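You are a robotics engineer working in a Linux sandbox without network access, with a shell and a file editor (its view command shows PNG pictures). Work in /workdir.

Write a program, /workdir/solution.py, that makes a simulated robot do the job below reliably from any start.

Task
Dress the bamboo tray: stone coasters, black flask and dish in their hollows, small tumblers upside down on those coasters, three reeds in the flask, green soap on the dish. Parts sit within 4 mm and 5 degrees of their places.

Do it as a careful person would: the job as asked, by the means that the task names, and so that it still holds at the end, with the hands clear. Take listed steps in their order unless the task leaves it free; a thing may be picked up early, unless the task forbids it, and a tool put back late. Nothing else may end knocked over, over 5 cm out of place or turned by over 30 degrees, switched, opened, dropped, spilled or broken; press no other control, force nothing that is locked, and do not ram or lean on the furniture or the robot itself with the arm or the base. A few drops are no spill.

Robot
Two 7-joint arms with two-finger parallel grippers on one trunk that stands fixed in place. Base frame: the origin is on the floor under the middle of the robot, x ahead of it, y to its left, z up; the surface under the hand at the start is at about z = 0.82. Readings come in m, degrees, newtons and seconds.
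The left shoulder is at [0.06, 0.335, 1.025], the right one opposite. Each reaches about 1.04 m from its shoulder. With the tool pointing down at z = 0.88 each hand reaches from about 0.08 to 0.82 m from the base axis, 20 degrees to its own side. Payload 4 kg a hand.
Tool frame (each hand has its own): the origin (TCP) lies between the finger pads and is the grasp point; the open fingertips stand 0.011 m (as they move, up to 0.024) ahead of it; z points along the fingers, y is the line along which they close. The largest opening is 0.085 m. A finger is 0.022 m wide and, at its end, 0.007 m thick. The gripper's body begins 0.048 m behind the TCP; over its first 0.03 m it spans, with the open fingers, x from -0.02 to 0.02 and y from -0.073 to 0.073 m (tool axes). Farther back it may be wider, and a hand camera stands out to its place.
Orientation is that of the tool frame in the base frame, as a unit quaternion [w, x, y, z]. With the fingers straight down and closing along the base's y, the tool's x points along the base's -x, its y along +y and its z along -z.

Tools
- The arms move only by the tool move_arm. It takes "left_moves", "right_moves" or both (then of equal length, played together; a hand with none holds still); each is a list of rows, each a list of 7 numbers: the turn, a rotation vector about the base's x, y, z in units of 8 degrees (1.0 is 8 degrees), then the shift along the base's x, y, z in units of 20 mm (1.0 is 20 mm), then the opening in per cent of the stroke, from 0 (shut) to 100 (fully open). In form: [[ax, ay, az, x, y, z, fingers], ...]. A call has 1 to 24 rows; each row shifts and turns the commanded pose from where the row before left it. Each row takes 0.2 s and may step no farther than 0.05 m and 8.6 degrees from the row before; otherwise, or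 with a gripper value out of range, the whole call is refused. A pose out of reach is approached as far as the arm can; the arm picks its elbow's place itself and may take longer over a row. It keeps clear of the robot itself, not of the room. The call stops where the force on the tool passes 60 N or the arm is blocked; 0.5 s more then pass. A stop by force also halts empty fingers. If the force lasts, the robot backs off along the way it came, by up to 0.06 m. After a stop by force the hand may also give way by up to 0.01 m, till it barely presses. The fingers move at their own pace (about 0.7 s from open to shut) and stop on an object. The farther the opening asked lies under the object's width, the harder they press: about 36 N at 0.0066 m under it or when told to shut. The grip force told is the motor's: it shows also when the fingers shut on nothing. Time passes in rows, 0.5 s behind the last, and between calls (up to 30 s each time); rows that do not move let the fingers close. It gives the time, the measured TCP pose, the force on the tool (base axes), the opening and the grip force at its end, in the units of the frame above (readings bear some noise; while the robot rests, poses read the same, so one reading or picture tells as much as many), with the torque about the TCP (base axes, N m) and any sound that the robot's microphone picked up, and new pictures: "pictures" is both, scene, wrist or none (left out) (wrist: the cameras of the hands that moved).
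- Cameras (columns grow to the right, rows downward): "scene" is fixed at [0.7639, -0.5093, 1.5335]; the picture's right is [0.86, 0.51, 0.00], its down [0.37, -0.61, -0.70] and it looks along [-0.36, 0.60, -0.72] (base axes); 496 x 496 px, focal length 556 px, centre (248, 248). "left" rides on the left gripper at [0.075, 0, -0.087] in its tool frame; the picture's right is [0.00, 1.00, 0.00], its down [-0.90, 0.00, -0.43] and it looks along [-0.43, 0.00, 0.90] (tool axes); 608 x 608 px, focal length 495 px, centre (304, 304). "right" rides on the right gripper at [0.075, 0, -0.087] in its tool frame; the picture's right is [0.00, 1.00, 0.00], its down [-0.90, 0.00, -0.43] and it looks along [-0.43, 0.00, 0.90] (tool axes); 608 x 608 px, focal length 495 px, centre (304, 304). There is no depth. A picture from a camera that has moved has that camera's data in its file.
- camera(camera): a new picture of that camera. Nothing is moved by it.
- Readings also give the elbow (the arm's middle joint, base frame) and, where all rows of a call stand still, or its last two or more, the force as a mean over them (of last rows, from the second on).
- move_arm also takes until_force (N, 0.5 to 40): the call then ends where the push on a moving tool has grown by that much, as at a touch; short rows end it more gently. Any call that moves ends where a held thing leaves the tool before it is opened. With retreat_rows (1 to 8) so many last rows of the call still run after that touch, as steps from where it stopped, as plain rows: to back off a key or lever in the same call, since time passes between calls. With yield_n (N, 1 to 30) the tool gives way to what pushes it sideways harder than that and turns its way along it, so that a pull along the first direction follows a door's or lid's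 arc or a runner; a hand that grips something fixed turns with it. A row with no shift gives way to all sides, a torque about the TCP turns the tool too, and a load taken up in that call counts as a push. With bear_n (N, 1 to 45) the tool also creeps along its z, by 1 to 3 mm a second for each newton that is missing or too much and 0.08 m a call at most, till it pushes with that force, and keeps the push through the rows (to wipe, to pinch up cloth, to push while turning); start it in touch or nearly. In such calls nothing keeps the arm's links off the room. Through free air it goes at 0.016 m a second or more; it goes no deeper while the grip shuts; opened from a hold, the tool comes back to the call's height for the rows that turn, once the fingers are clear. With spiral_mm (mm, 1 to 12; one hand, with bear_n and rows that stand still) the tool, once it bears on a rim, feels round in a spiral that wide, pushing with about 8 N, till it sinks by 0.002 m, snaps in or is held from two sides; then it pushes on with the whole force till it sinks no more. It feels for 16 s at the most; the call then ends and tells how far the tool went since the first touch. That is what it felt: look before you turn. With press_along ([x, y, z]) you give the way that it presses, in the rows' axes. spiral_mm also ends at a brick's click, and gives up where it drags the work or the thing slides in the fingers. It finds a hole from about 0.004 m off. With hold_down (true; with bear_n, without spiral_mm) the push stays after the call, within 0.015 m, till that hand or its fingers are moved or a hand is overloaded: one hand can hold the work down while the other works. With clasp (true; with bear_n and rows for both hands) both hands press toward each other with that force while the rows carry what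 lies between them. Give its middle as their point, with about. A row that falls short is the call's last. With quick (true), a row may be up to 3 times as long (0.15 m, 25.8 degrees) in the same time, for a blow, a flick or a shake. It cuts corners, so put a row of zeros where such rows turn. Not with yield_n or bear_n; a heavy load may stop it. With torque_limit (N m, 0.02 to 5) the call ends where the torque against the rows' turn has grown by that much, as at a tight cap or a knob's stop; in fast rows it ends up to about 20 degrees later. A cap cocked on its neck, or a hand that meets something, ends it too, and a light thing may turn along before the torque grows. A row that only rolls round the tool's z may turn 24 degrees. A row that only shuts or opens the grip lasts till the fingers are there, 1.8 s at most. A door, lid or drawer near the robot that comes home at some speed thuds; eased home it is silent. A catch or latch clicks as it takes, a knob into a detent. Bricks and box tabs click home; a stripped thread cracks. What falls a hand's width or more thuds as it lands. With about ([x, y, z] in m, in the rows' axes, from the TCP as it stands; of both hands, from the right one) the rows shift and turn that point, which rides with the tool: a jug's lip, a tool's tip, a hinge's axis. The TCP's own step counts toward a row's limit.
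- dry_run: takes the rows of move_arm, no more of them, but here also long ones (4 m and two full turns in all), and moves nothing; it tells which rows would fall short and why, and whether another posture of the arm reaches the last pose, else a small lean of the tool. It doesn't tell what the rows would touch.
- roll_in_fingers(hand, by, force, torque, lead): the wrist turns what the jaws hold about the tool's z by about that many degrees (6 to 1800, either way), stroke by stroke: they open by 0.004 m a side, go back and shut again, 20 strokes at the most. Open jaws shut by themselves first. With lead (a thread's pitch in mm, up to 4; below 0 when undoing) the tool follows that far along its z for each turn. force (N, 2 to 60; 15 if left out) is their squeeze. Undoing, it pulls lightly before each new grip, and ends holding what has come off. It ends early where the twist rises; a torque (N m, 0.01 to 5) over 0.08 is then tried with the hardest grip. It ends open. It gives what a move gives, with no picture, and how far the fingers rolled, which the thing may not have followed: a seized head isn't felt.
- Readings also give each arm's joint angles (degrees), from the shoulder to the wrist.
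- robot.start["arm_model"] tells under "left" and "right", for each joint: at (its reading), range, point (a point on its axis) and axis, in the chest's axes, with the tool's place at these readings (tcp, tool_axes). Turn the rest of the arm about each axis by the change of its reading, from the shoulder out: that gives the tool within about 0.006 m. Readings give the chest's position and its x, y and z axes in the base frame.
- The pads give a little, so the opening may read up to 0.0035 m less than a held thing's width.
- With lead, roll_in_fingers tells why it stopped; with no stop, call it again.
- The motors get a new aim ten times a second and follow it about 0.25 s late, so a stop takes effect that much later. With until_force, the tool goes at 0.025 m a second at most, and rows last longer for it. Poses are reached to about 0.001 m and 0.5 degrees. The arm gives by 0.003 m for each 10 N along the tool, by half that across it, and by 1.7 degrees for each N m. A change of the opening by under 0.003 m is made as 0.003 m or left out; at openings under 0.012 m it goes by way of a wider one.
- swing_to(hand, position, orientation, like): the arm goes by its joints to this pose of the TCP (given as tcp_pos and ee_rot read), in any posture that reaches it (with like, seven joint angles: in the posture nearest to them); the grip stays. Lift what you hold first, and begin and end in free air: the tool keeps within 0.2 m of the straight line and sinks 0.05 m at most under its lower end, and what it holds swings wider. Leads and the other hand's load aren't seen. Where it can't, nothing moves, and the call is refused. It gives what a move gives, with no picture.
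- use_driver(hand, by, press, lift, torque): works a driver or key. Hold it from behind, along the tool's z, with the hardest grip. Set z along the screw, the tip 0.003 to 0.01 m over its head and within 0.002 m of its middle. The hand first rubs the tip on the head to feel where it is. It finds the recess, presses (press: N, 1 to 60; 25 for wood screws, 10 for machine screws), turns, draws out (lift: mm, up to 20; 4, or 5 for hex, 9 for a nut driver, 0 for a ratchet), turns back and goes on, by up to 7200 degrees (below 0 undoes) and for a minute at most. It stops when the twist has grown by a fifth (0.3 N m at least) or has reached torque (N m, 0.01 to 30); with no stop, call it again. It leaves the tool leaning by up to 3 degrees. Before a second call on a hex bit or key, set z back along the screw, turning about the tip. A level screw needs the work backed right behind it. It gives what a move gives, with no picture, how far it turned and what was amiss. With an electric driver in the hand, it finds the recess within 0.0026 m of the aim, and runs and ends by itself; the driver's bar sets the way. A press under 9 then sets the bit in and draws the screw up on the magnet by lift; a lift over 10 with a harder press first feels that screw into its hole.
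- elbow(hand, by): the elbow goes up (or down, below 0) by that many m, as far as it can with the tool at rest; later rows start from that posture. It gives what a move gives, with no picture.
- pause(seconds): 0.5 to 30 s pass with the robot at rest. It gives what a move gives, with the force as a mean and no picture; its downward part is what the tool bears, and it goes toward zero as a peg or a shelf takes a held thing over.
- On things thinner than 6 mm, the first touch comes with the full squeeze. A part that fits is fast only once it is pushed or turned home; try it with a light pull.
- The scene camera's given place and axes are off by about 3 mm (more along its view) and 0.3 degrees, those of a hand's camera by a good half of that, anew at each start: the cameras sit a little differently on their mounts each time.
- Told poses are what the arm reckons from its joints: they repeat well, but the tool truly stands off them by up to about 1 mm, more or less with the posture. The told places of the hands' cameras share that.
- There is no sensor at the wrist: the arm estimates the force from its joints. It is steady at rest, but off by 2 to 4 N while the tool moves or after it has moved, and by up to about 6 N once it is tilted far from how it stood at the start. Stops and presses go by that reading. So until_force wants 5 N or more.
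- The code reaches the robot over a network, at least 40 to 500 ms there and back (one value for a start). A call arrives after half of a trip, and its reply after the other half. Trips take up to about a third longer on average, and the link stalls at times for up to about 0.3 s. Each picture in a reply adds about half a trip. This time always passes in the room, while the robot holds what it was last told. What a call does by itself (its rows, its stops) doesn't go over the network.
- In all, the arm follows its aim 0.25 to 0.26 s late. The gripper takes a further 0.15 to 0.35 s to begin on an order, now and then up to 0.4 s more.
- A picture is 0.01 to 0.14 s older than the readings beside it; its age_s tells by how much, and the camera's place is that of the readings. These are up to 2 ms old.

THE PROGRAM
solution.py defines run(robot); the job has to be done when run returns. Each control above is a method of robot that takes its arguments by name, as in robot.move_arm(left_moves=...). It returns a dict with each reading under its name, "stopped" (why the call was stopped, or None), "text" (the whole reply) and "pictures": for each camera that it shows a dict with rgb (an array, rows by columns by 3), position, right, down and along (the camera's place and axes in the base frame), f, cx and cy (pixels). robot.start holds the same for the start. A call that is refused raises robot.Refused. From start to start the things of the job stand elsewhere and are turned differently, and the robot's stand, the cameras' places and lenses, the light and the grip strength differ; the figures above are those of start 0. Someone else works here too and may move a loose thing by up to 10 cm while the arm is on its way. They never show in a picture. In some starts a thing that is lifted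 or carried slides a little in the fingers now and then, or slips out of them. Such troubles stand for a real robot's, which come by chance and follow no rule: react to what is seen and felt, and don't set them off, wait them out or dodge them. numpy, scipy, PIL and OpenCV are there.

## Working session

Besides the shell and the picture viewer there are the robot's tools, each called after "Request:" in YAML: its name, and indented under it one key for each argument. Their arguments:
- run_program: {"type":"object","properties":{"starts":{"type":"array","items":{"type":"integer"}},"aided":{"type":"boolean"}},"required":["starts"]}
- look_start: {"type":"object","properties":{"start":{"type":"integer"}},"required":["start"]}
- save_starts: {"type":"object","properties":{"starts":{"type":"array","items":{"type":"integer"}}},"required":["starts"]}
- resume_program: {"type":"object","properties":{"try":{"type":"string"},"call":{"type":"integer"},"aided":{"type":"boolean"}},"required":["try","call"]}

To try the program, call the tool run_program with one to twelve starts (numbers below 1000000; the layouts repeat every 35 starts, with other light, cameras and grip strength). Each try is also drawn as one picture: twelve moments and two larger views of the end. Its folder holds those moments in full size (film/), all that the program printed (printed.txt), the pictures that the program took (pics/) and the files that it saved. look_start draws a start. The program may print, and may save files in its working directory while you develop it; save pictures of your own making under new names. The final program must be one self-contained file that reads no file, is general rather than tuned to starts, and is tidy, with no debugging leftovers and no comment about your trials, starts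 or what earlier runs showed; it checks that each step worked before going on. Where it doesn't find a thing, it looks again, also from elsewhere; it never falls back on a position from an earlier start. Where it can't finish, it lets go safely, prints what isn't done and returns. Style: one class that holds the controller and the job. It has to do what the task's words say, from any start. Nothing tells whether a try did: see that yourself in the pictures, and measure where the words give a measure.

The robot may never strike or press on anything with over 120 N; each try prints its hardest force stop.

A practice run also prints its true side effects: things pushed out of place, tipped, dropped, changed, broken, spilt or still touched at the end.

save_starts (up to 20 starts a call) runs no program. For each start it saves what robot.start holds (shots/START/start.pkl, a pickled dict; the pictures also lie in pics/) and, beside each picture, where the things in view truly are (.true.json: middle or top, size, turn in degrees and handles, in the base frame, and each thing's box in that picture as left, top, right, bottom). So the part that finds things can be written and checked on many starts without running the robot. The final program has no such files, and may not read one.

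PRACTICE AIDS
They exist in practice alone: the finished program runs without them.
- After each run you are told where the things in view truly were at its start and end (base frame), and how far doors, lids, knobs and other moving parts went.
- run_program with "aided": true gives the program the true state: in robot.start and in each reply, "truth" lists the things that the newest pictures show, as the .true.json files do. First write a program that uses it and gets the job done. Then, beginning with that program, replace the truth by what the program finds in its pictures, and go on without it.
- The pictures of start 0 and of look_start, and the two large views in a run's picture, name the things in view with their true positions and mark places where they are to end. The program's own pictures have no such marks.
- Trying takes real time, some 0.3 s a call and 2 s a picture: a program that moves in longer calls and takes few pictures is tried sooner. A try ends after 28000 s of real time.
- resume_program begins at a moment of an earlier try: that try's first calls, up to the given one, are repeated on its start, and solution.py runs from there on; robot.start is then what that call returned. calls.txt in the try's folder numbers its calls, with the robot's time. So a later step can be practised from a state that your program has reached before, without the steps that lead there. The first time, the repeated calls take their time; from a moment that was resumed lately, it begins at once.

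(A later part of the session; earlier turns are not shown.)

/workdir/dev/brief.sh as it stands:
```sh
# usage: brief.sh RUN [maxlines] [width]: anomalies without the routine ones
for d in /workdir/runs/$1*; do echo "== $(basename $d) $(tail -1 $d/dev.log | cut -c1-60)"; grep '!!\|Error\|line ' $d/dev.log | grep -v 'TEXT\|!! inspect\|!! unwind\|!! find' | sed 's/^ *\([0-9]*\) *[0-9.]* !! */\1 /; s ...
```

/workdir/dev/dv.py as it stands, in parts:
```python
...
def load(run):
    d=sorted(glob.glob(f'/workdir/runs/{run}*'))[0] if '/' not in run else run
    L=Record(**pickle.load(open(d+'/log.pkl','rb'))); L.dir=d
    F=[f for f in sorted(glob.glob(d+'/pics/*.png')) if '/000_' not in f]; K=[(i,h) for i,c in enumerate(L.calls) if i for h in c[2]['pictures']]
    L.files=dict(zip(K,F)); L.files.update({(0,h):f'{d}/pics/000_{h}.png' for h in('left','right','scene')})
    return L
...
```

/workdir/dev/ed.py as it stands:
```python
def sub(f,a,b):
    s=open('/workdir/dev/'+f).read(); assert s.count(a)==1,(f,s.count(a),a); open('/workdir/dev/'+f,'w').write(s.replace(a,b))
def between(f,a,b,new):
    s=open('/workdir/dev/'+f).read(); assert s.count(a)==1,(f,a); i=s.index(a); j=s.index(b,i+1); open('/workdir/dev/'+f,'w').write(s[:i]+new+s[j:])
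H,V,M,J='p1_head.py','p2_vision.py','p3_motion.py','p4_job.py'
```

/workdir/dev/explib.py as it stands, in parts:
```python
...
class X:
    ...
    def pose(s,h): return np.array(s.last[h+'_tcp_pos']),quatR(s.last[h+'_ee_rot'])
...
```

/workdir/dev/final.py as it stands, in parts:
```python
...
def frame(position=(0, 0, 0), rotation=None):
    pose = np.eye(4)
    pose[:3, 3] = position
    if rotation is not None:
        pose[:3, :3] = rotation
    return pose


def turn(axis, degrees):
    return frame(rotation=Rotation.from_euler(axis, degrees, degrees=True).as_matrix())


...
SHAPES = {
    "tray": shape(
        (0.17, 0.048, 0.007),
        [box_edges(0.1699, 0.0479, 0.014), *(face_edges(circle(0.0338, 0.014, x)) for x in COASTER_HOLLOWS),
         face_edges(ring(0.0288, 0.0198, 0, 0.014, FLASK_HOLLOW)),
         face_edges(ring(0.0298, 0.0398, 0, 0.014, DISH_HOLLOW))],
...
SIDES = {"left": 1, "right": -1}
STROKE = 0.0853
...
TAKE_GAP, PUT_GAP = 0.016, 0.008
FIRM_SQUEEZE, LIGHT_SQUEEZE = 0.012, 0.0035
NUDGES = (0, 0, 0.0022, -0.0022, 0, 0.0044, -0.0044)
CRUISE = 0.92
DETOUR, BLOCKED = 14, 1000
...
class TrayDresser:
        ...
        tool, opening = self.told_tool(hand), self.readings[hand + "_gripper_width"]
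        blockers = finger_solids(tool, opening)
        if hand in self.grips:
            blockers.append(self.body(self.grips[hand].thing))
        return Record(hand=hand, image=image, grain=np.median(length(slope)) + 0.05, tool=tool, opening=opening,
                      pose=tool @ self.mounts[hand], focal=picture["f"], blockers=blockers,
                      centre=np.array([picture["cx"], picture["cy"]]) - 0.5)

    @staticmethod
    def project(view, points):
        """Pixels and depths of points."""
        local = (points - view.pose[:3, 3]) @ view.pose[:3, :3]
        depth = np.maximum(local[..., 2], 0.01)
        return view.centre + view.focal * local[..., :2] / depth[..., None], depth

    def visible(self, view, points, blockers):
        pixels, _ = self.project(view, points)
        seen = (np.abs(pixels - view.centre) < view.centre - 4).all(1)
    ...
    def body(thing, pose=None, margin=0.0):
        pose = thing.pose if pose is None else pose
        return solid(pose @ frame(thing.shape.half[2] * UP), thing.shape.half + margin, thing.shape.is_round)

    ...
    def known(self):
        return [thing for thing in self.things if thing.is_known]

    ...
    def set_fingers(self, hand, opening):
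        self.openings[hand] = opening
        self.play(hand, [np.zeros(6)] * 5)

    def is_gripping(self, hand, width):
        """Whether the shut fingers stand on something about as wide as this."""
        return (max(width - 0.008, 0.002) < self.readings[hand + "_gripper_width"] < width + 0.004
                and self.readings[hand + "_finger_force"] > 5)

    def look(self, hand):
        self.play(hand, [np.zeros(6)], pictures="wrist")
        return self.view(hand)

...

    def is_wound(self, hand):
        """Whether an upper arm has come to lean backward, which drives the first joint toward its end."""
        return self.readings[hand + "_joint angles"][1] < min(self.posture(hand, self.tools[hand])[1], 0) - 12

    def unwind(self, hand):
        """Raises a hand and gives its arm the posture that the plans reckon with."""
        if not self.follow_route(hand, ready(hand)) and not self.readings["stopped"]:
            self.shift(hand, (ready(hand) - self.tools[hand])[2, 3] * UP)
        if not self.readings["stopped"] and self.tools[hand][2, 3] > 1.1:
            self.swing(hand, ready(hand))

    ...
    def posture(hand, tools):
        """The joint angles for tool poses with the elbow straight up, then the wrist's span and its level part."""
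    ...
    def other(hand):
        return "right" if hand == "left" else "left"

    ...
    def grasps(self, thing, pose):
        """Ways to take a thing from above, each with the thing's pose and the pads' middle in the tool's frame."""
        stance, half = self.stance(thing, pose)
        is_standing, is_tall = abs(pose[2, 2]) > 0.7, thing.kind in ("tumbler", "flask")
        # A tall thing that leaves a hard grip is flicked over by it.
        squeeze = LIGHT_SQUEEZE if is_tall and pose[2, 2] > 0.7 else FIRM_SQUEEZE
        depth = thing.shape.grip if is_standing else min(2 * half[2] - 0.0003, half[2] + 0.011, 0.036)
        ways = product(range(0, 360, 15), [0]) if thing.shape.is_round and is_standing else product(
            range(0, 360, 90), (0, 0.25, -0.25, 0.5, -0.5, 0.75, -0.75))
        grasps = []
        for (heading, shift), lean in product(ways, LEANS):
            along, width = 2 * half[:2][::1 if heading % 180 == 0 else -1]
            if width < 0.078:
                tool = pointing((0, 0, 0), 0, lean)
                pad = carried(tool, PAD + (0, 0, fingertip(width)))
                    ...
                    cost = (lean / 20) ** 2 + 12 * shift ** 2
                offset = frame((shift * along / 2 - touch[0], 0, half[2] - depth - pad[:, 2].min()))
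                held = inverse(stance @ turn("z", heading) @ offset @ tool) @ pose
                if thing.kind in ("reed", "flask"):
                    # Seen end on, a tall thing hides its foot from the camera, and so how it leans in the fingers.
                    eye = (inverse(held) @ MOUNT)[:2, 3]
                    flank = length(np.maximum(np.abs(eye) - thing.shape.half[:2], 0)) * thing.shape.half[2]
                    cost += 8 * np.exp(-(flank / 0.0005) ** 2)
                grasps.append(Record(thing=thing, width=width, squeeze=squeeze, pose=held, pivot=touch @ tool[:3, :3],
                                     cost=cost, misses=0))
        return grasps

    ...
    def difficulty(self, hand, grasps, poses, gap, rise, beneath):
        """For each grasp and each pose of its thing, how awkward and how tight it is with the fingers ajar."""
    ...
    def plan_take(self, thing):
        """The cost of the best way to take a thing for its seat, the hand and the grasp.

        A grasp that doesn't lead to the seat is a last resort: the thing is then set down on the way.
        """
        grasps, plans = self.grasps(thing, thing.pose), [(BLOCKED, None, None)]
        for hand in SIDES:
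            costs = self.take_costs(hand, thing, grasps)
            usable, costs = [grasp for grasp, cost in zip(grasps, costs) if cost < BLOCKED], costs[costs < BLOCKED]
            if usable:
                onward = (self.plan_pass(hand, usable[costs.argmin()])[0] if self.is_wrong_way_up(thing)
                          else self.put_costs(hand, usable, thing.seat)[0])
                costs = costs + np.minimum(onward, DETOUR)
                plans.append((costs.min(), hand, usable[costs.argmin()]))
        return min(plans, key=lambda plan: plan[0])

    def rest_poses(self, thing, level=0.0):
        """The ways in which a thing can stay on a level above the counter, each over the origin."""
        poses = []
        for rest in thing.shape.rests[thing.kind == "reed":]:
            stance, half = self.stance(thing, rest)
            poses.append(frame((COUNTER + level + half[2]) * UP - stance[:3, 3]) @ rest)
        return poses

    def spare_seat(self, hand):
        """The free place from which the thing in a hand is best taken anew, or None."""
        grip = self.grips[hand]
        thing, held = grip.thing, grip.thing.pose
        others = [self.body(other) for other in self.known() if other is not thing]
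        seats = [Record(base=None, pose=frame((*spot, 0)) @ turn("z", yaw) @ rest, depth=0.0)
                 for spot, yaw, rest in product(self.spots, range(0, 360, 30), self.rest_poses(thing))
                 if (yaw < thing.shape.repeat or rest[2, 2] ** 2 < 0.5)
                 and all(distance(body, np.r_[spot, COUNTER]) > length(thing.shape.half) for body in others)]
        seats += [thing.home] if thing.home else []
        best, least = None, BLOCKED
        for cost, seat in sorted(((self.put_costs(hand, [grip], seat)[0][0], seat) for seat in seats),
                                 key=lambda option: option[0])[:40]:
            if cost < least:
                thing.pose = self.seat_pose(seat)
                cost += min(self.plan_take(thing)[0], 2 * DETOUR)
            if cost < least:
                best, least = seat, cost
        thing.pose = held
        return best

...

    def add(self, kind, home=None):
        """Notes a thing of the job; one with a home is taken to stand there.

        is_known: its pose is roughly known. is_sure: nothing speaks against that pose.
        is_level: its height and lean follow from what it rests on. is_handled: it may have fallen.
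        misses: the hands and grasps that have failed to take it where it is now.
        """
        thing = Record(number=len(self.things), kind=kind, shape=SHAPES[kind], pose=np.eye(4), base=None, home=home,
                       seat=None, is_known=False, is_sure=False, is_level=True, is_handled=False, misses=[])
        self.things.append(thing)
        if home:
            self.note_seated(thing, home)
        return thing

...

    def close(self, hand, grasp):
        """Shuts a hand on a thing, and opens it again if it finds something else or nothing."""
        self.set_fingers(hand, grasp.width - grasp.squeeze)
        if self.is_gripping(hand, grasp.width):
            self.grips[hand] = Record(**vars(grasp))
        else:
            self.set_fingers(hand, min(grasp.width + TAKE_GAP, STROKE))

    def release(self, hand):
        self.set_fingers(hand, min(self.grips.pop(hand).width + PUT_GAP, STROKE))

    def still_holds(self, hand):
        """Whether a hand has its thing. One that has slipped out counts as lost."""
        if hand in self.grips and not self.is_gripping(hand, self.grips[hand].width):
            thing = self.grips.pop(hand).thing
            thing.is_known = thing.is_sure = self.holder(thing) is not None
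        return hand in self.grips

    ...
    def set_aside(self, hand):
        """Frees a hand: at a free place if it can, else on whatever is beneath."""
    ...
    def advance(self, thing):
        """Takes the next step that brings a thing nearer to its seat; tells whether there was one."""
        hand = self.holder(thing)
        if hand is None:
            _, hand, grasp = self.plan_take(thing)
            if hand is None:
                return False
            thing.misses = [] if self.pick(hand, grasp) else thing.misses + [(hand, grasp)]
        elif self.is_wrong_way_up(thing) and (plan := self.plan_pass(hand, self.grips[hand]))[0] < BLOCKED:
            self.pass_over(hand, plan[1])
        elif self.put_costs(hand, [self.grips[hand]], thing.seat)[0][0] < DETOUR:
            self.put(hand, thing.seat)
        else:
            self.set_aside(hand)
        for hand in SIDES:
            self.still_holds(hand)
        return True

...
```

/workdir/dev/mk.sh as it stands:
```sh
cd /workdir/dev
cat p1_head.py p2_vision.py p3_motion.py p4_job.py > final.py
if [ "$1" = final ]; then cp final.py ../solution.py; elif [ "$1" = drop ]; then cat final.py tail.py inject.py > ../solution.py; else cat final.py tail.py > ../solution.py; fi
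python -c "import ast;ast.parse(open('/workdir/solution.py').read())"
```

```bash
cd /workdir/runs && for d in 019* 020*; do echo "$d: $(grep 'fingers' $d/dev.log | awk '$8>1 {printf "%s/%s>%.1f:%.0f ", substr($4,1,1),$5,$7*1000,$8}' | cut -c1-330)"; done; cat 020_start55/printed.txt | tail -5; sh /workdir/dev/brief.sh 020_start55 40 130
```

```text
019_start41: r/52.0>63.7:29 l/52.0>64.0:29 l/50.5>54.1:18 l/44.0>56.1:28 l/52.1>54.1:17 r/43.6>51.2:23 l/52.1>54.8:17 r/43.6>51.5:23 l/-6.0>5.9:28 l/-6.0>5.9:27 l/-6.0>5.9:28 l/30.0>41.6:29 
019_start42: l/52.0>63.6:38 l/52.0>64.0:39 r/50.5>54.4:20 r/64.0>76.0:39 r/52.1>54.4:18 l/43.6>51.6:31 r/52.1>55.2:18 l/43.6>52.0:30 r/-6.0>6.0:37 r/-6.0>6.0:37 l/-6.0>6.0:37 l/30.0>41.3:37 
019_start43: l/52.0>63.9:40 r/52.0>63.9:41 r/50.5>54.1:20 r/64.0>75.9:41 r/52.1>55.2:20 l/43.6>52.0:40 l/52.1>54.1:20 r/43.6>51.3:40 r/-6.0>6.0:39 r/-6.0>6.0:39 l/-6.0>6.0:39 r/30.0>42.1:41 
019_start45: l/52.0>63.4:35 l/52.0>63.7:36 r/50.5>54.1:21 r/64.0>76.2:36 l/52.1>54.7:21 r/43.6>51.2:35 l/52.1>55.0:17 r/43.6>51.5:35 r/-6.0>6.1:34 r/-6.0>6.1:34 r/-6.0>6.1:34 r/30.0>41.6:36 
019_start47: r/52.0>64.1:44 l/52.0>64.1:43 r/50.5>53.9:18 l/44.0>56.0:44 l/52.1>55.7:16 r/43.6>52.5:44 l/52.1>54.5:17 r/43.6>51.3:44 l/-6.0>6.1:42 l/-6.0>6.1:42 r/-6.0>6.1:42 l/30.0>42.0:44 
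019_start49: l/52.0>63.6:32 r/52.0>64.0:32 r/50.5>53.8:19 r/64.0>76.0:31 r/52.1>55.8:18 l/43.6>52.3:26 l/52.1>55.8:19 r/43.6>51.9:32 r/-6.0>5.9:30 r/-6.0>5.9:30 r/-6.0>5.9:30 r/30.0>42.1:32 
019_start50: r/52.0>62.9:30 r/52.0>63.1:31 r/50.5>54.0:18 r/64.0>76.1:30 l/52.1>55.2:18 r/43.6>52.3:26 r/52.1>55.7:17 l/43.6>52.1:30 r/-6.0>6.0:29 r/-6.0>6.0:29 r/-6.0>6.0:29 r/30.0>41.5:30 
019_start75: r/52.0>63.6:45 r/52.0>63.6:45 r/50.5>54.0:18 r/64.0>76.1:45 r/52.1>54.5:17 l/43.6>51.1:44 l/52.1>55.2:17 r/43.6>52.1:44 r/-6.0>6.0:43 r/-6.0>6.0:43 r/-6.0>6.0:43 r/30.0>41.3:45 
020_start52: l/52.0>64.0:44 l/52.0>63.6:44 r/50.5>53.9:21 r/24.0>36.1:44 r/64.0>75.9:44 r/52.1>53.9:16 l/43.6>51.3:44 r/43.6>53.9:42 r/52.1>54.3:17 l/43.6>51.3:43 l/-6.0>5.9:41 r/-6.0>5.9:41 l/-6.0>5.9:42 r/30.0>41.1:43 
020_start54: l/52.0>64.0:42 l/52.0>64.0:42 l/50.5>54.0:17 l/42.0>54.0:42 l/42.0>54.0:42 r/64.0>75.9:42 r/52.1>55.1:20 l/43.6>52.2:33 r/52.1>55.5:20 l/43.6>52.2:34 l/-6.0>5.9:40 r/-6.0>5.9:40 l/-6.0>5.9:40 r/30.0>41.1:42 
020_start55: l/52.0>64.0:22 l/52.0>63.6:22 l/50.5>54.0:21 l/24.0>35.9:22 l/24.0>35.9:22 l/24.0>35.9:22 l/24.0>35.9:21 l/24.0>35.9:22 l/24.0>35.9:22 r/44.0>56.0:22 r/52.1>55.3:5 r/52.1>54.3:5 r/52.1>54.3:4 r/52.1>55.3:6 l/43.6>52.1:22 l/43.6>53.2:21 r/30.0>41.2:22 l/24.0>35.9:22 l/24.0>35.9:22 l/24.0>35.9:22 l/24.0>35.9:21 l/24.0>35.9:22 r/58
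020_start56: l/52.0>63.5:26 r/52.0>62.9:26 r/50.5>53.9:18 r/50.5>53.9:18 r/64.0>76.0:26 r/64.0>76.0:25 r/52.1>54.8:18 l/43.6>51.3:26 l/52.1>55.1:18 r/43.6>51.9:25 r/-6.0>6.1:24 r/-6.0>6.1:24 r/-6.0>6.1:24 r/30.0>41.5:26 
020_start57: r/52.0>64.1:30 l/52.0>63.6:31 l/50.5>54.0:18 l/64.0>76.1:31 l/52.1>55.2:18 l/52.1>55.2:17 r/43.6>52.1:30 l/52.1>54.7:18 r/43.6>51.6:30 l/-6.0>6.0:29 r/-6.0>6.0:29 l/-6.0>6.0:29 l/30.0>41.5:31 
020_start58: l/52.0>64.0:34 l/52.0>63.6:35 r/32.5>36.0:17 r/42.0>54.0:35 r/64.0>76.0:34 r/52.1>54.4:21 l/43.6>51.2:35 l/52.1>55.2:21 r/43.6>52.0:35 l/-6.0>6.0:33 l/-6.0>6.0:33 r/-6.0>6.0:33 l/44.0>56.0:35 r/-6.0>6.0:33 r/30.0>41.6:35 r/-6.0>6.0:33 
Not done: a flask isn't seen to be in its place; a tumbler isn't seen to be in its place; a reed isn't seen to be in its place; a reed isn't seen to be in its place; a reed isn't seen to be in its place.
== 020_start55 794 1961.7 END
75 INJECT flask lift [679.2 77.3 906.2] tilt 34
78 LANDED [([0.713, -0.003, 0.847], 90)]
78 pick -> False
82 search flask 0.69 [706.4 31.9 847. ] t90 E[1.3 0.8 0. ] T90; 0.46 [720.5 -27. 847. ] t90 ; 0.36 [712.3 5.7 820. ] t0 ;
84 plan flask left cost 15.5 w 36 at [705.8 31.2 847. ] az -77 lean 25
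92 set_aside left
104 plan flask left cost 14.0 w 36 at [650.4 276.8 847. ] az 30 lean 18
112 set_aside left
121 plan flask left cost 14.0 w 36 at [651.9 313.2 847. ] az -30 lean 18
129 set_aside left
141 plan flask left cost 14.0 w 36 at [652.1 313. 847. ] az -30 lean 18
149 set_aside left
159 plan flask left cost 14.0 w 36 at [650.4 313.4 847. ] az -30 lean 18
167 set_aside left
176 plan flask left cost 14.0 w 36 at [651.2 313.4 847. ] az -30 lean 18
184 set_aside left
224 pick -> False
245 search tumbler 0.19 [581.6 41.6 870.7] t90 E[ -11.4 -211.3 11.5] T0; -0.29 [735.8 -39.2 922. ] t180 ;
266 search tumbler 0.21 [757.1 149.1 844. ] t0 E[ 203.1 -103.9 24. ] T0; 0.18 [784.9 240.5 913.6] t178 ; 0.17 [740.8 174.1 859.4] 
287 search tumbler 0.22 [805.1 154.1 886.8] t105 E[213.4 -98.9 17.8] T0; 0.22 [739.9 -3.7 854.3] t68 ; 0.21 [730.4 -2.8 870.8] t89
297 pick -> False
321 INJECT tumbler carry [744.8 133.6 959.2] tilt 180
324 LANDED [([0.668, 0.173, 0.847], 88), ([7.548, -19.802, -59.961], 3)]
324 put ended holding
328 confirm failed tumbler views 2 tint True
328 search tumbler 0.60 [632.8 159.4 846.8] t88 E[ 1.6 -0.5 0.8] T88; 0.33 [649.2 163.6 846.8] t88 ; 0.32 [817.3 -7.1 870.8] t88 ;
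355 confirm failed soap views 1 tint False
356 pick -> False
358 confirm failed soap views 1 tint False
362 search soap 0.67 [582.1 -15.1 820. ] t0 E[-1.9 0.9 0.5] T0;
388 plan flask left cost 14.0 w 36 at [651.1 312.3 847. ] az -30 lean 18
396 set_aside left
406 plan flask left cost 14.0 w 36 at [521.3 29.2 847. ] az -0 lean 18
414 set_aside left
423 plan flask left cost 14.0 w 36 at [521.3 29.6 847. ] az -0 lean 18
431 set_aside left
442 plan flask left cost 14.0 w 36 at [521.1 29.5 847. ] az -0 lean 18
450 set_aside left
459 plan flask left cost 14.0 w 36 at [521.4 29.7 847. ] az -0 lean 18
467 SLIP [[0.5545, 0.0301, 0.9609]]
```

```bash
cd /workdir/runs && awk '$1>=216 && $1<=226 || $1>=290 && $1<=300' 020_start55/dev.log | cut -c1-170 | head -40; python - <<'E'
import pickle
L=pickle.load(open('/workdir/runs/020_start55/log.pkl','rb'))
for i in list(range(221,226))+list(range(294,299))+list(range(308,314)):
    n,a,r=L['calls'][i]
    print(i,n,[ (k,len(v),v[0][-1]) for k,v in a.items() if k.endswith('moves')],r['right_gripper_width'],r['right_finger_force'],r['stopped'])
E
```

```text
217 485.8    fit tumbler 0.58 [-0.8  0.6  1.6] [-0.  0. -0.] tilt 0.0 E[-0.   1.1  1.6] T0
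217 485.8    height right 0.7
219 487.9    fit tumbler 0.56 [-0.2  0.3  0.3] [-0.   0.  -0.1] tilt 0.0 E[-0.2  1.3  0.3] T0
221 491.7    feel True [-0.6 -0.6  0.4] F [0.2, 1.8, 2.4]
222 498.1    fingers right 52.1 -> 0.0553 5.0 [-0.1, 1.9, 2.5]
223 500.4    fingers right 71.6 -> 0.072 0.1 [-0.1, 2.0, 2.5]
224 502.7 !! pick -> False
224 502.7 inspect tumbler
226 506.1    fit tumbler 0.48 [-0.  -0.4  0.2] [0.  0.  0.1] tilt 0.0 E[-0.3  0.9  0.2] T0
226 506.1 plan tumbler right cost 3.0 w 56 at [586.7 141.9 820. ] az 15 lean 18
226 506.1 pick right tumbler
290 730.6    fit tumbler 0.67 [-1.7  0.5 -0.2] [-0.  -0.   0.1] tilt 0.0 E[-0.   1.1 -0.2] T0
292 733.2    fit tumbler 0.66 [ 0.   0.  -0.5] [-0.   0.  -0.1] tilt 0.0 E[ 0.   1.2 -0.5] T0
294 737.3    feel True [0.4 0.1 0.4] F [0.6, 0.8, 1.9]
295 743.8    fingers right 52.1 -> 0.0543 4.1 [-0.5, 1.9, -0.4]
296 745.9    fingers right 71.6 -> 0.0712 0.0 [-0.7, 2.2, -0.1]
297 748.1 !! pick -> False
297 748.1 inspect tumbler
299 750.9    fit tumbler 0.68 [-0.1 -0.9  0.9] [ 0.  -0.  -0.2] tilt 0.0 E[-0.1  0.3  0.9] T0
299 750.9 plan tumbler right cost 4.5 w 56 at [553.9 253.3 820. ] az 75 lean 25
299 750.9 pick right tumbler
221 move_arm [('right_moves', 9, 83.9390386869871)] 0.0712 0.1 None
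222 move_arm [('right_moves', 5, 61.07854630715122)] 0.0553 5.0 None
223 move_arm [('right_moves', 5, 83.9390386869871)] 0.072 0.1 None
224 move_arm [('right_moves', 8, 83.9390386869871)] 0.072 0.1 None
225 move_arm [('right_moves', 9, 99.99999999999999)] 0.0847 0.1 None
294 move_arm [('right_moves', 10, 83.9390386869871)] 0.0712 0.0 None
295 move_arm [('right_moves', 5, 61.07854630715122)] 0.0543 4.1 None
296 move_arm [('right_moves', 5, 83.9390386869871)] 0.0712 0.0 None
297 move_arm [('right_moves', 8, 83.9390386869871)] 0.0712 0.0 None
298 move_arm [('right_moves', 5, 99.99999999999999)] 0.0851 0.2 None
308 move_arm [('right_moves', 17, 61.07854630715122)] 0.0553 5.6 None
309 move_arm [('right_moves', 1, 61.07854630715122)] 0.0553 5.5 None
310 move_arm [('right_moves', 3, 61.07854630715122)] 0.0553 6.1 None
311 move_arm [('left_moves', 19, 90.97303634232122)] 0.0553 5.9 None
312 move_arm [('left_moves', 1, 90.97303634232122)] 0.0553 6.0 None
313 move_arm [('left_moves', 3, 90.97303634232122)] 0.0553 5.9 None
```

```bash
cd /workdir/dev && mkdir -p old5 && cp p?_*.py old5/ && python - <<'E'
from ed import *
sub(H,"FIRM_SQUEEZE, LIGHT_SQUEEZE = 0.012, 0.0035\n","SQUEEZES = (0.0035, 0.007, 0.012)\n")
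between(M,"    def is_gripping(self, hand, width):","    def look(self, hand):",'''    def is_gripping(self, hand, force=2):
        """Whether the fingers press on something other than each other."""
        return self.readings[hand + "_gripper_width"] > 0.002 and self.readings[hand + "_finger_force"] > force

''')
between(M,"    def is_wound(self, hand):","    def unwind(",'''    def is_wound(self, hand):
        """Whether an upper arm has come to lean backward or a wrist to bend the other way; both cut the reach."""
        joints = self.readings[hand + "_joint angles"]
        return joints[1] < min(self.posture(hand, self.tools[hand])[1], 0) - 12 or joints[5] < 0

''')
sub(M,'''        # A tall thing that leaves a hard grip is flicked over by it.
        squeeze = LIGHT_SQUEEZE if is_tall and pose[2, 2] > 0.7 else FIRM_SQUEEZE
''','''        # A tall thing that leaves a hard grip is flicked over by it, so it is squeezed no more than need be.
        squeezes = SQUEEZES if is_tall and pose[2, 2] > 0.7 else SQUEEZES[-1:]
''')
sub(M,'''grasps.append(Record(thing=thing, width=width, squeeze=squeeze, pose=held, pivot=touch @ tool[:3, :3],
                                     cost=cost, misses=0))''','''grasps.append(Record(thing=thing, width=width, squeezes=squeezes, pose=held, cost=cost, misses=0,
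                                     pivot=touch @ tool[:3, :3]))''')
sub(M,'''    @staticmethod
    def seat_pose(''','''    def righting_costs(self, hand, thing, grasps):
        """For each grasp, the cost of standing a thing up on the spot if it lies; at most that of a detour."""
        spot = frame(self.body(thing).pose[:3, 3] * (1, 1, 0))
        poses = [spot @ turn("z", yaw) @ rest for yaw, rest in product(range(0, 360, 30), self.rest_poses(thing))
                 if abs(rest[2, 2]) > 0.7 > abs(thing.pose[2, 2])]
        return np.minimum(self.difficulty(hand, grasps, poses, PUT_GAP, 0.05, ()).min(1), DETOUR) if poses else 0

    @staticmethod
    def seat_pose(''')
sub(M,"costs = costs + np.minimum(onward, DETOUR)\n","costs = costs + np.minimum(onward, thing.detour + self.righting_costs(hand, thing, usable))\n")
sub(M,"cost += min(self.plan_take(thing)[0], 2 * DETOUR)","cost += min(self.plan_take(thing)[0], thing.detour + 2 * DETOUR)")
between(J,"    def add(self, kind, home=None):","        self.things.append(thing)",'''    def add(self, kind, home=None):
        """Notes a thing of the job; one with a home is taken to stand there.

        number: keeps the records of two things from being equal. base: what it stands on.
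        is_known: its pose is roughly known. is_sure: nothing speaks against that pose.
        is_level: its height and lean follow from what it rests on. is_handled: it may have fallen.
        misses: the hands and grasps that have failed to take it where it is now.
        detour: the cost of setting it down on the way, which grows each time that this is done.
        """
        thing = Record(number=len(self.things), kind=kind, shape=SHAPES[kind], pose=np.eye(4), base=None, home=home,
                       seat=None, is_known=False, is_sure=False, is_level=True, is_handled=False, misses=[],
                       detour=DETOUR)
''')
between(J,"    def close(self, hand, grasp):","    def release(",'''    def close(self, hand, grasp):
        """Shuts a hand till it grips a thing well, and opens it again if it finds something else or nothing."""
        for squeeze in grasp.squeezes:
            self.set_fingers(hand, grasp.width - squeeze)
            if self.is_gripping(hand, 12):
                break
        if self.is_gripping(hand, 5) and -0.008 < self.readings[hand + "_gripper_width"] - grasp.width < 0.004:
            self.grips[hand] = Record(**vars(grasp))
        else:
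            self.set_fingers(hand, min(grasp.width + TAKE_GAP, STROKE))

''')
sub(J,"if hand in self.grips and not self.is_gripping(hand, self.grips[hand].width):","if hand in self.grips and not self.is_gripping(hand):")
sub(J,"thing.seat)[0][0] < DETOUR:","thing.seat)[0][0] < thing.detour:")
sub(J,'''        else:
            self.set_aside(hand)
        for hand in SIDES:''','''        else:
            self.set_aside(hand)
            thing.detour += DETOUR / 2
        for hand in SIDES:''')
E
sh mk.sh drop; cat t6.py | head -40; grep -n "joint angles" /workdir/runs/020_start58/dev.log | head -2; sh brief.sh 020_start58 30 200
```

```text
# offline planning over all layouts with true poses
from dv import *
N={'tray':'bamboo tray','stand':'reed stand','coaster':'stone coaster','flask':'scent flask','dish':'small dish','soap':'soap cake','tumbler':'small tumbler'}
def world(s):
    st=pickle.load(open(f'/workdir/shots/{s}/start.pkl','rb')); D=TrayDresser(Record(start=st)); T=truth_of(s)
    for k,n in N.items():
        for t in T.get(n,[]):
            th=D.add(k); th.pose=tpose(t); th.is_known=th.is_sure=True
    tray,stand=D.things[:2]; D.spots=[t.pose[:2,3] for t in D.things[2:]]
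    for x in STAND_HOLES: D.add('reed',D.seat_on(stand,frame((x,0,0)),STAND_DEPTH))
    x,y=tray.pose[:2,3]
    D.unseen_zones=[solid(frame((x+0.5+b,y,COUNTER)),(0.5,2,h)) for b,h in((0.06,0.08),(0.125,0.2),(0.2,1))]
    return D
def lean(t): return np.degrees(np.arctan2(t[2,0],-t[2,2]))
if __name__=='__main__':
  for s in map(int,sys.argv[1:]):
    D=world(s); out=[]; t0=time.time()
    if len(D.things)<12: print(s,'truth incomplete',len(D.things)); continue
    for th in D.parts():
        c,h,g=D.plan_take(th); k=th.kind
        if h is None: out.append(k[0]+':NONE')
        else:
            if D.is_wrong_way_up(th): g=D.plan_pass(h,g)[2]
            out.append('%s:%s%.1f/%d%s'%(k[0],h[0].upper(),c,round(lean(D.seat_pose(th.seat)@inverse(g.pose))),'*'*int(g.cost>0.1)))
        D.note_seated(th,th.seat)
    print(s,'%.2f'%D.things[0].pose[0,3],' '.join(out),'%.0fs'%(time.time()-t0),flush=True)
== 020_start58 605 1479.0 END
78 INJECT flask carry [618.5 -24.2 953.3] tilt 0
81 LANDED [([0.565, -0.026, 0.838], 90)]
81 put ended holding
85 search flask 0.65 [599.7 -27. 838. ] t90 E[-0.3 -0.6 0. ] T90; 0.52 [539.7 -26.3 838. ] t90 ; 0.44 [646.3 126.3 852.9] t90 ;
89 route -> None
91 route -> None
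91 pick -> False
91 route -> None
93 route -> None
93 pick -> False
127 move right False miss [-84.2 -10.3 129.9] [ 0.6 -0.2 -35.4]
129 move right False miss [-72.9 -89.4 169.7] [ 3.5 -4.1 -42.6]
129 put ended holding
130 move right False miss [-73.7 -88.1 168.4] [ 3.6 -4. -42.1]
132 move right False miss [-72.6 -90.4 170.6] [ 3.9 -3.6 -42.4]
132 put ended holding
133 move right False miss [-73.6 -90.7 169.7] [ 3.9 -3.7 -41.9]
135 move right False miss [-72.5 -91.3 169.5] [ 3.9 -3.7 -42.6]
135 put ended holding
136 move right False miss [-72.8 -85.7 169.3] [ 3.9 -3.7 -42.1]
138 move right False miss [-72.8 -88.3 169.4] [ 3.7 -3.9 -42.5]
138 put ended holding
139 move right False miss [-73.8 -89.3 168.3] [ 3.7 -3.9 -42.1]
141 move right False miss [-73.1 -89.4 170.6] [ 3.8 -3.6 -42.3]
141 put ended holding
142 move right False miss [-74. -92.9 169.8] [ 3.9 -3.7 -41.9]
144 move right False miss [-72.5 -92.1 170.1] [ 3.9 -3.9 -42.5]
144 put ended holding
145 move right False miss [-73.4 -81.8 169.5] [ 3.8 -3.8 -42. ]
147 move right False miss [-71.9 -89.5 171.6] [ 3.6 -3.6 -42.9]
```

Request:
run_program:
  starts: [55,58,59,60,61,63]
  aided: true

```text
start 55: the program ran to its end; ended at 1512 s after 510 calls; force stops 0; side effects: gt tumbler1 broken; picture: runs/021_start55/film.png
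truly, at the start (base frame, m): bamboo tray middle [0.787, 0.112, 0.827], turned -90.0 degrees; stone coaster middle [0.679, 0.295, 0.825], turned -17.0 degrees; small tumbler middle [0.554, 0.253, 0.859], turned -86.0 degrees; stone coaster middle [0.671, 0.204, 0.825], turned -95.0 degrees; small tumbler middle [0.587, 0.141, 0.859], turned 167.0 degrees; scent flask middle [0.678, 0.077, 0.855], turned -76.0 degrees; thick reed middle [0.65, -0.036, 0.911], turned -99.0 degrees; thick reed middle [0.645, -0.068, 0.911], turned -99.0 degrees; thick reed middle [0.64, -0.1, 0.911], turned -99.0 degrees; small dish middle [0.553, -0.077, 0.827], turned 57.0 degrees; soap cake middle [0.554, 0.029, 0.828], turned -10.0 degrees; reed stand middle [0.647, -0.07, 0.837], turned -99.0 degrees
truly, at the end (base frame, m): bamboo tray middle [0.787, 0.112, 0.827], turned -90.0 degrees; stone coaster middle [0.787, 0.153, 0.836], turned -16.0 degrees; small tumbler middle [0.787, 0.153, 0.881], turned 114.0 degrees; stone coaster middle [0.787, 0.237, 0.836], turned -35.0 degrees; small tumbler middle [7.584, -19.809, -59.997], turned -106.0 degrees; scent flask middle [0.788, 0.069, 0.866], turned 90.0 degrees; thick reed middle [0.788, 0.07, 0.931], turned -60.0 degrees; thick reed middle [0.79, 0.049, 0.931], turned -14.0 degrees; thick reed middle [0.788, 0.089, 0.931], turned -82.0 degrees; small dish middle [0.788, -0.015, 0.838], turned 90.0 degrees; soap cake middle [0.787, -0.015, 0.851], turned 20.0 degrees
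truly, parts that move: hair dryer switch slides from 0 (shut) to 16 (open) mm: -0 at the start, -0 to -0 on the way, -0 at the end
Not done: a tumbler isn't seen to be in its place.

start 58: the program ran to its end; ended at 749 s after 283 calls; force stops 0; side effects: none; picture: runs/021_start58/film.png
truly, at the start (base frame, m): bamboo tray middle [0.677, -0.003, 0.827], turned -89.0 degrees; stone coaster middle [0.639, 0.274, 0.825], turned 84.0 degrees; small tumbler middle [0.53, 0.25, 0.859], turned 148.0 degrees; stone coaster middle [0.504, -0.026, 0.825], turned 10.0 degrees; small tumbler middle [0.568, 0.13, 0.859], turned -8.0 degrees; scent flask middle [0.486, 0.14, 0.855], turned -8.0 degrees; thick reed middle [0.567, -0.149, 0.911], turned -80.0 degrees; thick reed middle [0.573, -0.18, 0.911], turned -80.0 degrees; thick reed middle [0.578, -0.212, 0.911], turned -80.0 degrees; small dish middle [0.486, -0.147, 0.827], turned 97.0 degrees; soap cake middle [0.465, 0.06, 0.828], turned -177.0 degrees; reed stand middle [0.575, -0.182, 0.837], turned -80.0 degrees
truly, at the end (base frame, m): bamboo tray middle [0.677, -0.003, 0.827], turned -89.0 degrees; stone coaster middle [0.675, 0.122, 0.836], turned 69.0 degrees; small tumbler middle [0.676, 0.038, 0.881], turned -117.0 degrees; stone coaster middle [0.677, 0.039, 0.836], turned 39.0 degrees; small tumbler middle [0.675, 0.123, 0.881], turned -7.0 degrees; scent flask middle [0.677, -0.045, 0.866], turned -89.0 degrees; thick reed middle [0.677, -0.045, 0.931], turned -44.0 degrees; thick reed middle [0.677, -0.025, 0.931], turned -89.0 degrees; thick reed middle [0.678, -0.065, 0.931], turned -14.0 degrees; small dish middle [0.679, -0.129, 0.838], turned -89.0 degrees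; soap cake middle [0.68, -0.129, 0.851], turned -146.0 degrees; drinking glass middle [0.633, -0.542, 0.864], turned -83.0 degrees
truly, parts that move: hair dryer switch slides from 0 (shut) to 16 (open) mm: -0 at the start, -0 to -0 on the way, -0 at the end
The tray is dressed.

start 59: the program ran to its end; ended at 689 s after 296 calls; force stops 0; side effects: none; picture: runs/021_start59/film.png
truly, at the start (base frame, m): bamboo tray middle [0.686, -0.049, 0.827], turned -86.0 degrees; stone coaster middle [0.616, 0.286, 0.825], turned -151.0 degrees; small tumbler middle [0.441, 0.205, 0.859], turned -108.0 degrees; stone coaster middle [0.504, 0.357, 0.825], turned -43.0 degrees; small tumbler middle [0.551, 0.016, 0.859], turned 173.0 degrees; scent flask middle [0.457, -0.182, 0.855], turned 99.0 degrees; thick reed middle [0.561, -0.07, 0.911], turned -100.0 degrees; thick reed middle [0.556, -0.101, 0.911], turned -100.0 degrees; thick reed middle [0.551, -0.133, 0.911], turned -100.0 degrees; small dish middle [0.459, -0.073, 0.827], turned -93.0 degrees; soap cake middle [0.547, 0.123, 0.828], turned -122.0 degrees; reed stand middle [0.558, -0.103, 0.837], turned -100.0 degrees
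truly, at the end (base frame, m): bamboo tray middle [0.686, -0.049, 0.827], turned -86.0 degrees; stone coaster middle [0.678, 0.078, 0.836], turned 169.0 degrees; small tumbler middle [0.683, -0.007, 0.881], turned 112.0 degrees; stone coaster middle [0.683, -0.006, 0.836], turned -40.0 degrees; small tumbler middle [0.677, 0.077, 0.881], turned 146.0 degrees; scent flask middle [0.688, -0.09, 0.866], turned 92.0 degrees; thick reed middle [0.689, -0.11, 0.931], turned -9.0 degrees; thick reed middle [0.688, -0.069, 0.931], turned -130.0 degrees; thick reed middle [0.688, -0.09, 0.931], turned -165.0 degrees; small dish middle [0.694, -0.174, 0.838], turned -86.0 degrees; soap cake middle [0.695, -0.174, 0.851], turned -71.0 degrees; drinking glass middle [0.633, -0.492, 0.864], turned -83.0 degrees
truly, parts that move: hair dryer switch slides from 0 (shut) to 16 (open) mm: -0 at the start, -0 to -0 on the way, -0 at the end; bamboo box drawer slides from 0 (shut) to 150 (open) mm: 0 at the start, 0 to 0 on the way, 0 at the end; top supply drawer slides from 0 (shut) to 360 (open) mm: 0 at the start, 0 to 0 on the way, 0 at the end
The tray is dressed.

start 60: the program ran to its end; ended at 1210 s after 477 calls; force stops 0; side effects: gt flask broken; picture: runs/021_start60/film.png
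truly, at the start (base frame, m): bamboo tray middle [0.685, -0.05, 0.827], turned -90.0 degrees; stone coaster middle [0.572, 0.121, 0.825], turned -105.0 degrees; small tumbler middle [0.642, 0.232, 0.859], turned 48.0 degrees; stone coaster middle [0.573, 0.014, 0.825], turned -82.0 degrees; small tumbler middle [0.439, -0.066, 0.859], turned 12.0 degrees; scent flask middle [0.489, 0.116, 0.855], turned 1.0 degrees; thick reed middle [0.558, -0.141, 0.911], turned -103.0 degrees; thick reed middle [0.55, -0.172, 0.911], turned -103.0 degrees; thick reed middle [0.543, -0.204, 0.911], turned -103.0 degrees; small dish middle [0.539, -0.299, 0.827], turned -51.0 degrees; soap cake middle [0.536, -0.079, 0.828], turned 156.0 degrees; reed stand middle [0.552, -0.175, 0.837], turned -103.0 degrees; hair dryer middle [0.836, 0.245, 0.857], turned -90.0 degrees
truly, at the end (base frame, m): bamboo tray middle [0.686, -0.05, 0.827], turned -90.0 degrees; stone coaster middle [0.688, 0.075, 0.836], turned -92.0 degrees; small tumbler middle [0.686, 0.076, 0.881], turned -35.0 degrees; stone coaster middle [0.686, -0.008, 0.836], turned -143.0 degrees; small tumbler middle [0.686, -0.008, 0.881], turned 40.0 degrees; scent flask middle [7.463, -20.972, -59.976], turned 37.0 degrees; thick reed middle [0.558, -0.141, 0.911], turned -103.0 degrees; thick reed middle [0.55, -0.172, 0.911], turned -103.0 degrees; thick reed middle [0.543, -0.204, 0.911], turned -103.0 degrees; small dish middle [0.685, -0.176, 0.838], turned -90.0 degrees; soap cake middle [0.685, -0.176, 0.851], turned -128.0 degrees; drinking glass middle [0.633, -0.592, 0.864], turned -83.0 degrees
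truly, parts that move: hair dryer switch slides from 0 (shut) to 16 (open) mm: -0 at the start, -0 to -0 on the way, 0 at the end; bamboo box drawer slides from 0 (shut) to 150 (open) mm: 0 at the start, 0 to 0 on the way, 0 at the end
Not done: a flask isn't seen to be in its place; a reed isn't seen to be in its place; a reed isn't seen to be in its place; a reed isn't seen to be in its place.

start 61: the program ran to its end; ended at 1037 s after 415 calls; force stops 0; side effects: none; picture: runs/021_start61/film.png
truly, at the start (base frame, m): bamboo tray middle [0.685, 0.05, 0.827], turned -90.0 degrees; stone coaster middle [0.679, 0.322, 0.825], turned 174.0 degrees; small tumbler middle [0.451, 0.224, 0.859], turned -70.0 degrees; stone coaster middle [0.544, 0.004, 0.825], turned -119.0 degrees; small tumbler middle [0.469, 0.136, 0.859], turned 75.0 degrees; scent flask middle [0.501, -0.211, 0.855], turned 88.0 degrees; thick reed middle [0.596, -0.08, 0.911], turned -93.0 degrees; thick reed middle [0.595, -0.112, 0.911], turned -93.0 degrees; thick reed middle [0.593, -0.144, 0.911], turned -93.0 degrees; small dish middle [0.516, -0.108, 0.827], turned 165.0 degrees; soap cake middle [0.434, 0.012, 0.828], turned -100.0 degrees; reed stand middle [0.597, -0.114, 0.837], turned -93.0 degrees; drinking glass middle [0.633, -0.492, 0.864], turned -83.0 degrees
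truly, at the end (base frame, m): bamboo tray middle [0.685, 0.05, 0.827], turned -90.0 degrees; stone coaster middle [0.685, 0.176, 0.836], turned 174.0 degrees; small tumbler middle [0.685, 0.091, 0.881], turned 84.0 degrees; stone coaster middle [0.685, 0.091, 0.836], turned -90.0 degrees; small tumbler middle [0.685, 0.176, 0.881], turned -25.0 degrees; scent flask middle [0.685, 0.008, 0.866], turned 90.0 degrees; thick reed middle [0.684, -0.012, 0.931], turned -92.0 degrees; thick reed middle [0.686, 0.028, 0.931], turned -15.0 degrees; thick reed middle [0.438, -0.356, 0.823], turned 99.0 degrees; small dish middle [0.685, -0.077, 0.838], turned -90.0 degrees; soap cake middle [0.685, -0.077, 0.851], turned -162.0 degrees; drinking glass middle [0.633, -0.492, 0.864], turned -83.0 degrees
truly, parts that move: hair dryer switch slides from 0 (shut) to 16 (open) mm: -0 at the start, -0 to -0 on the way, -0 at the end; bamboo box drawer slides from 0 (shut) to 150 (open) mm: 0 at the start, 0 to 0 on the way, 0 at the end; top supply drawer slides from 0 (shut) to 360 (open) mm: 0 at the start, 0 to 0 on the way, 0 at the end
Not done: a reed isn't seen to be in its place.

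start 63: the program ran to its end; ended at 2143 s after 946 calls; force stops 0; side effects: gt tumbler0 broken; picture: runs/021_start63/film.png
truly, at the start (base frame, m): bamboo tray middle [0.785, -0.05, 0.827], turned -90.0 degrees; stone coaster middle [0.731, 0.215, 0.825], turned -3.0 degrees; small tumbler middle [0.58, 0.122, 0.859], turned 4.0 degrees; stone coaster middle [0.676, 0.047, 0.825], turned 123.0 degrees; small tumbler middle [0.57, -0.046, 0.859], turned -122.0 degrees; scent flask middle [0.728, -0.307, 0.855], turned -30.0 degrees; thick reed middle [0.655, -0.175, 0.911], turned -83.0 degrees; thick reed middle [0.659, -0.207, 0.911], turned -83.0 degrees; thick reed middle [0.663, -0.239, 0.911], turned -83.0 degrees; small dish middle [0.556, -0.231, 0.827], turned -2.0 degrees; soap cake middle [0.561, -0.14, 0.828], turned 57.0 degrees; reed stand middle [0.661, -0.209, 0.837], turned -83.0 degrees
truly, at the end (base frame, m): bamboo tray middle [0.785, -0.05, 0.827], turned -90.0 degrees; stone coaster middle [0.785, -0.008, 0.836], turned -3.0 degrees; small tumbler middle [7.577, -18.976, -59.995], turned 46.0 degrees; stone coaster middle [0.785, 0.076, 0.836], turned 108.0 degrees; small tumbler middle [0.786, -0.008, 0.881], turned 78.0 degrees; scent flask middle [0.785, -0.092, 0.866], turned 90.0 degrees; thick reed middle [0.786, -0.072, 0.931], turned -15.0 degrees; thick reed middle [0.785, -0.113, 0.931], turned -139.0 degrees; thick reed middle [0.786, -0.092, 0.931], turned -120.0 degrees; small dish middle [0.785, -0.176, 0.838], turned -90.0 degrees; soap cake middle [0.57, -0.046, 0.828], turned 11.0 degrees
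truly, parts that move: hair dryer switch slides from 0 (shut) to 16 (open) mm: -0 at the start, -0 to -0 on the way, -0 at the end
Not done: a tumbler isn't seen to be in its place; a soap isn't seen to be in its place.
```

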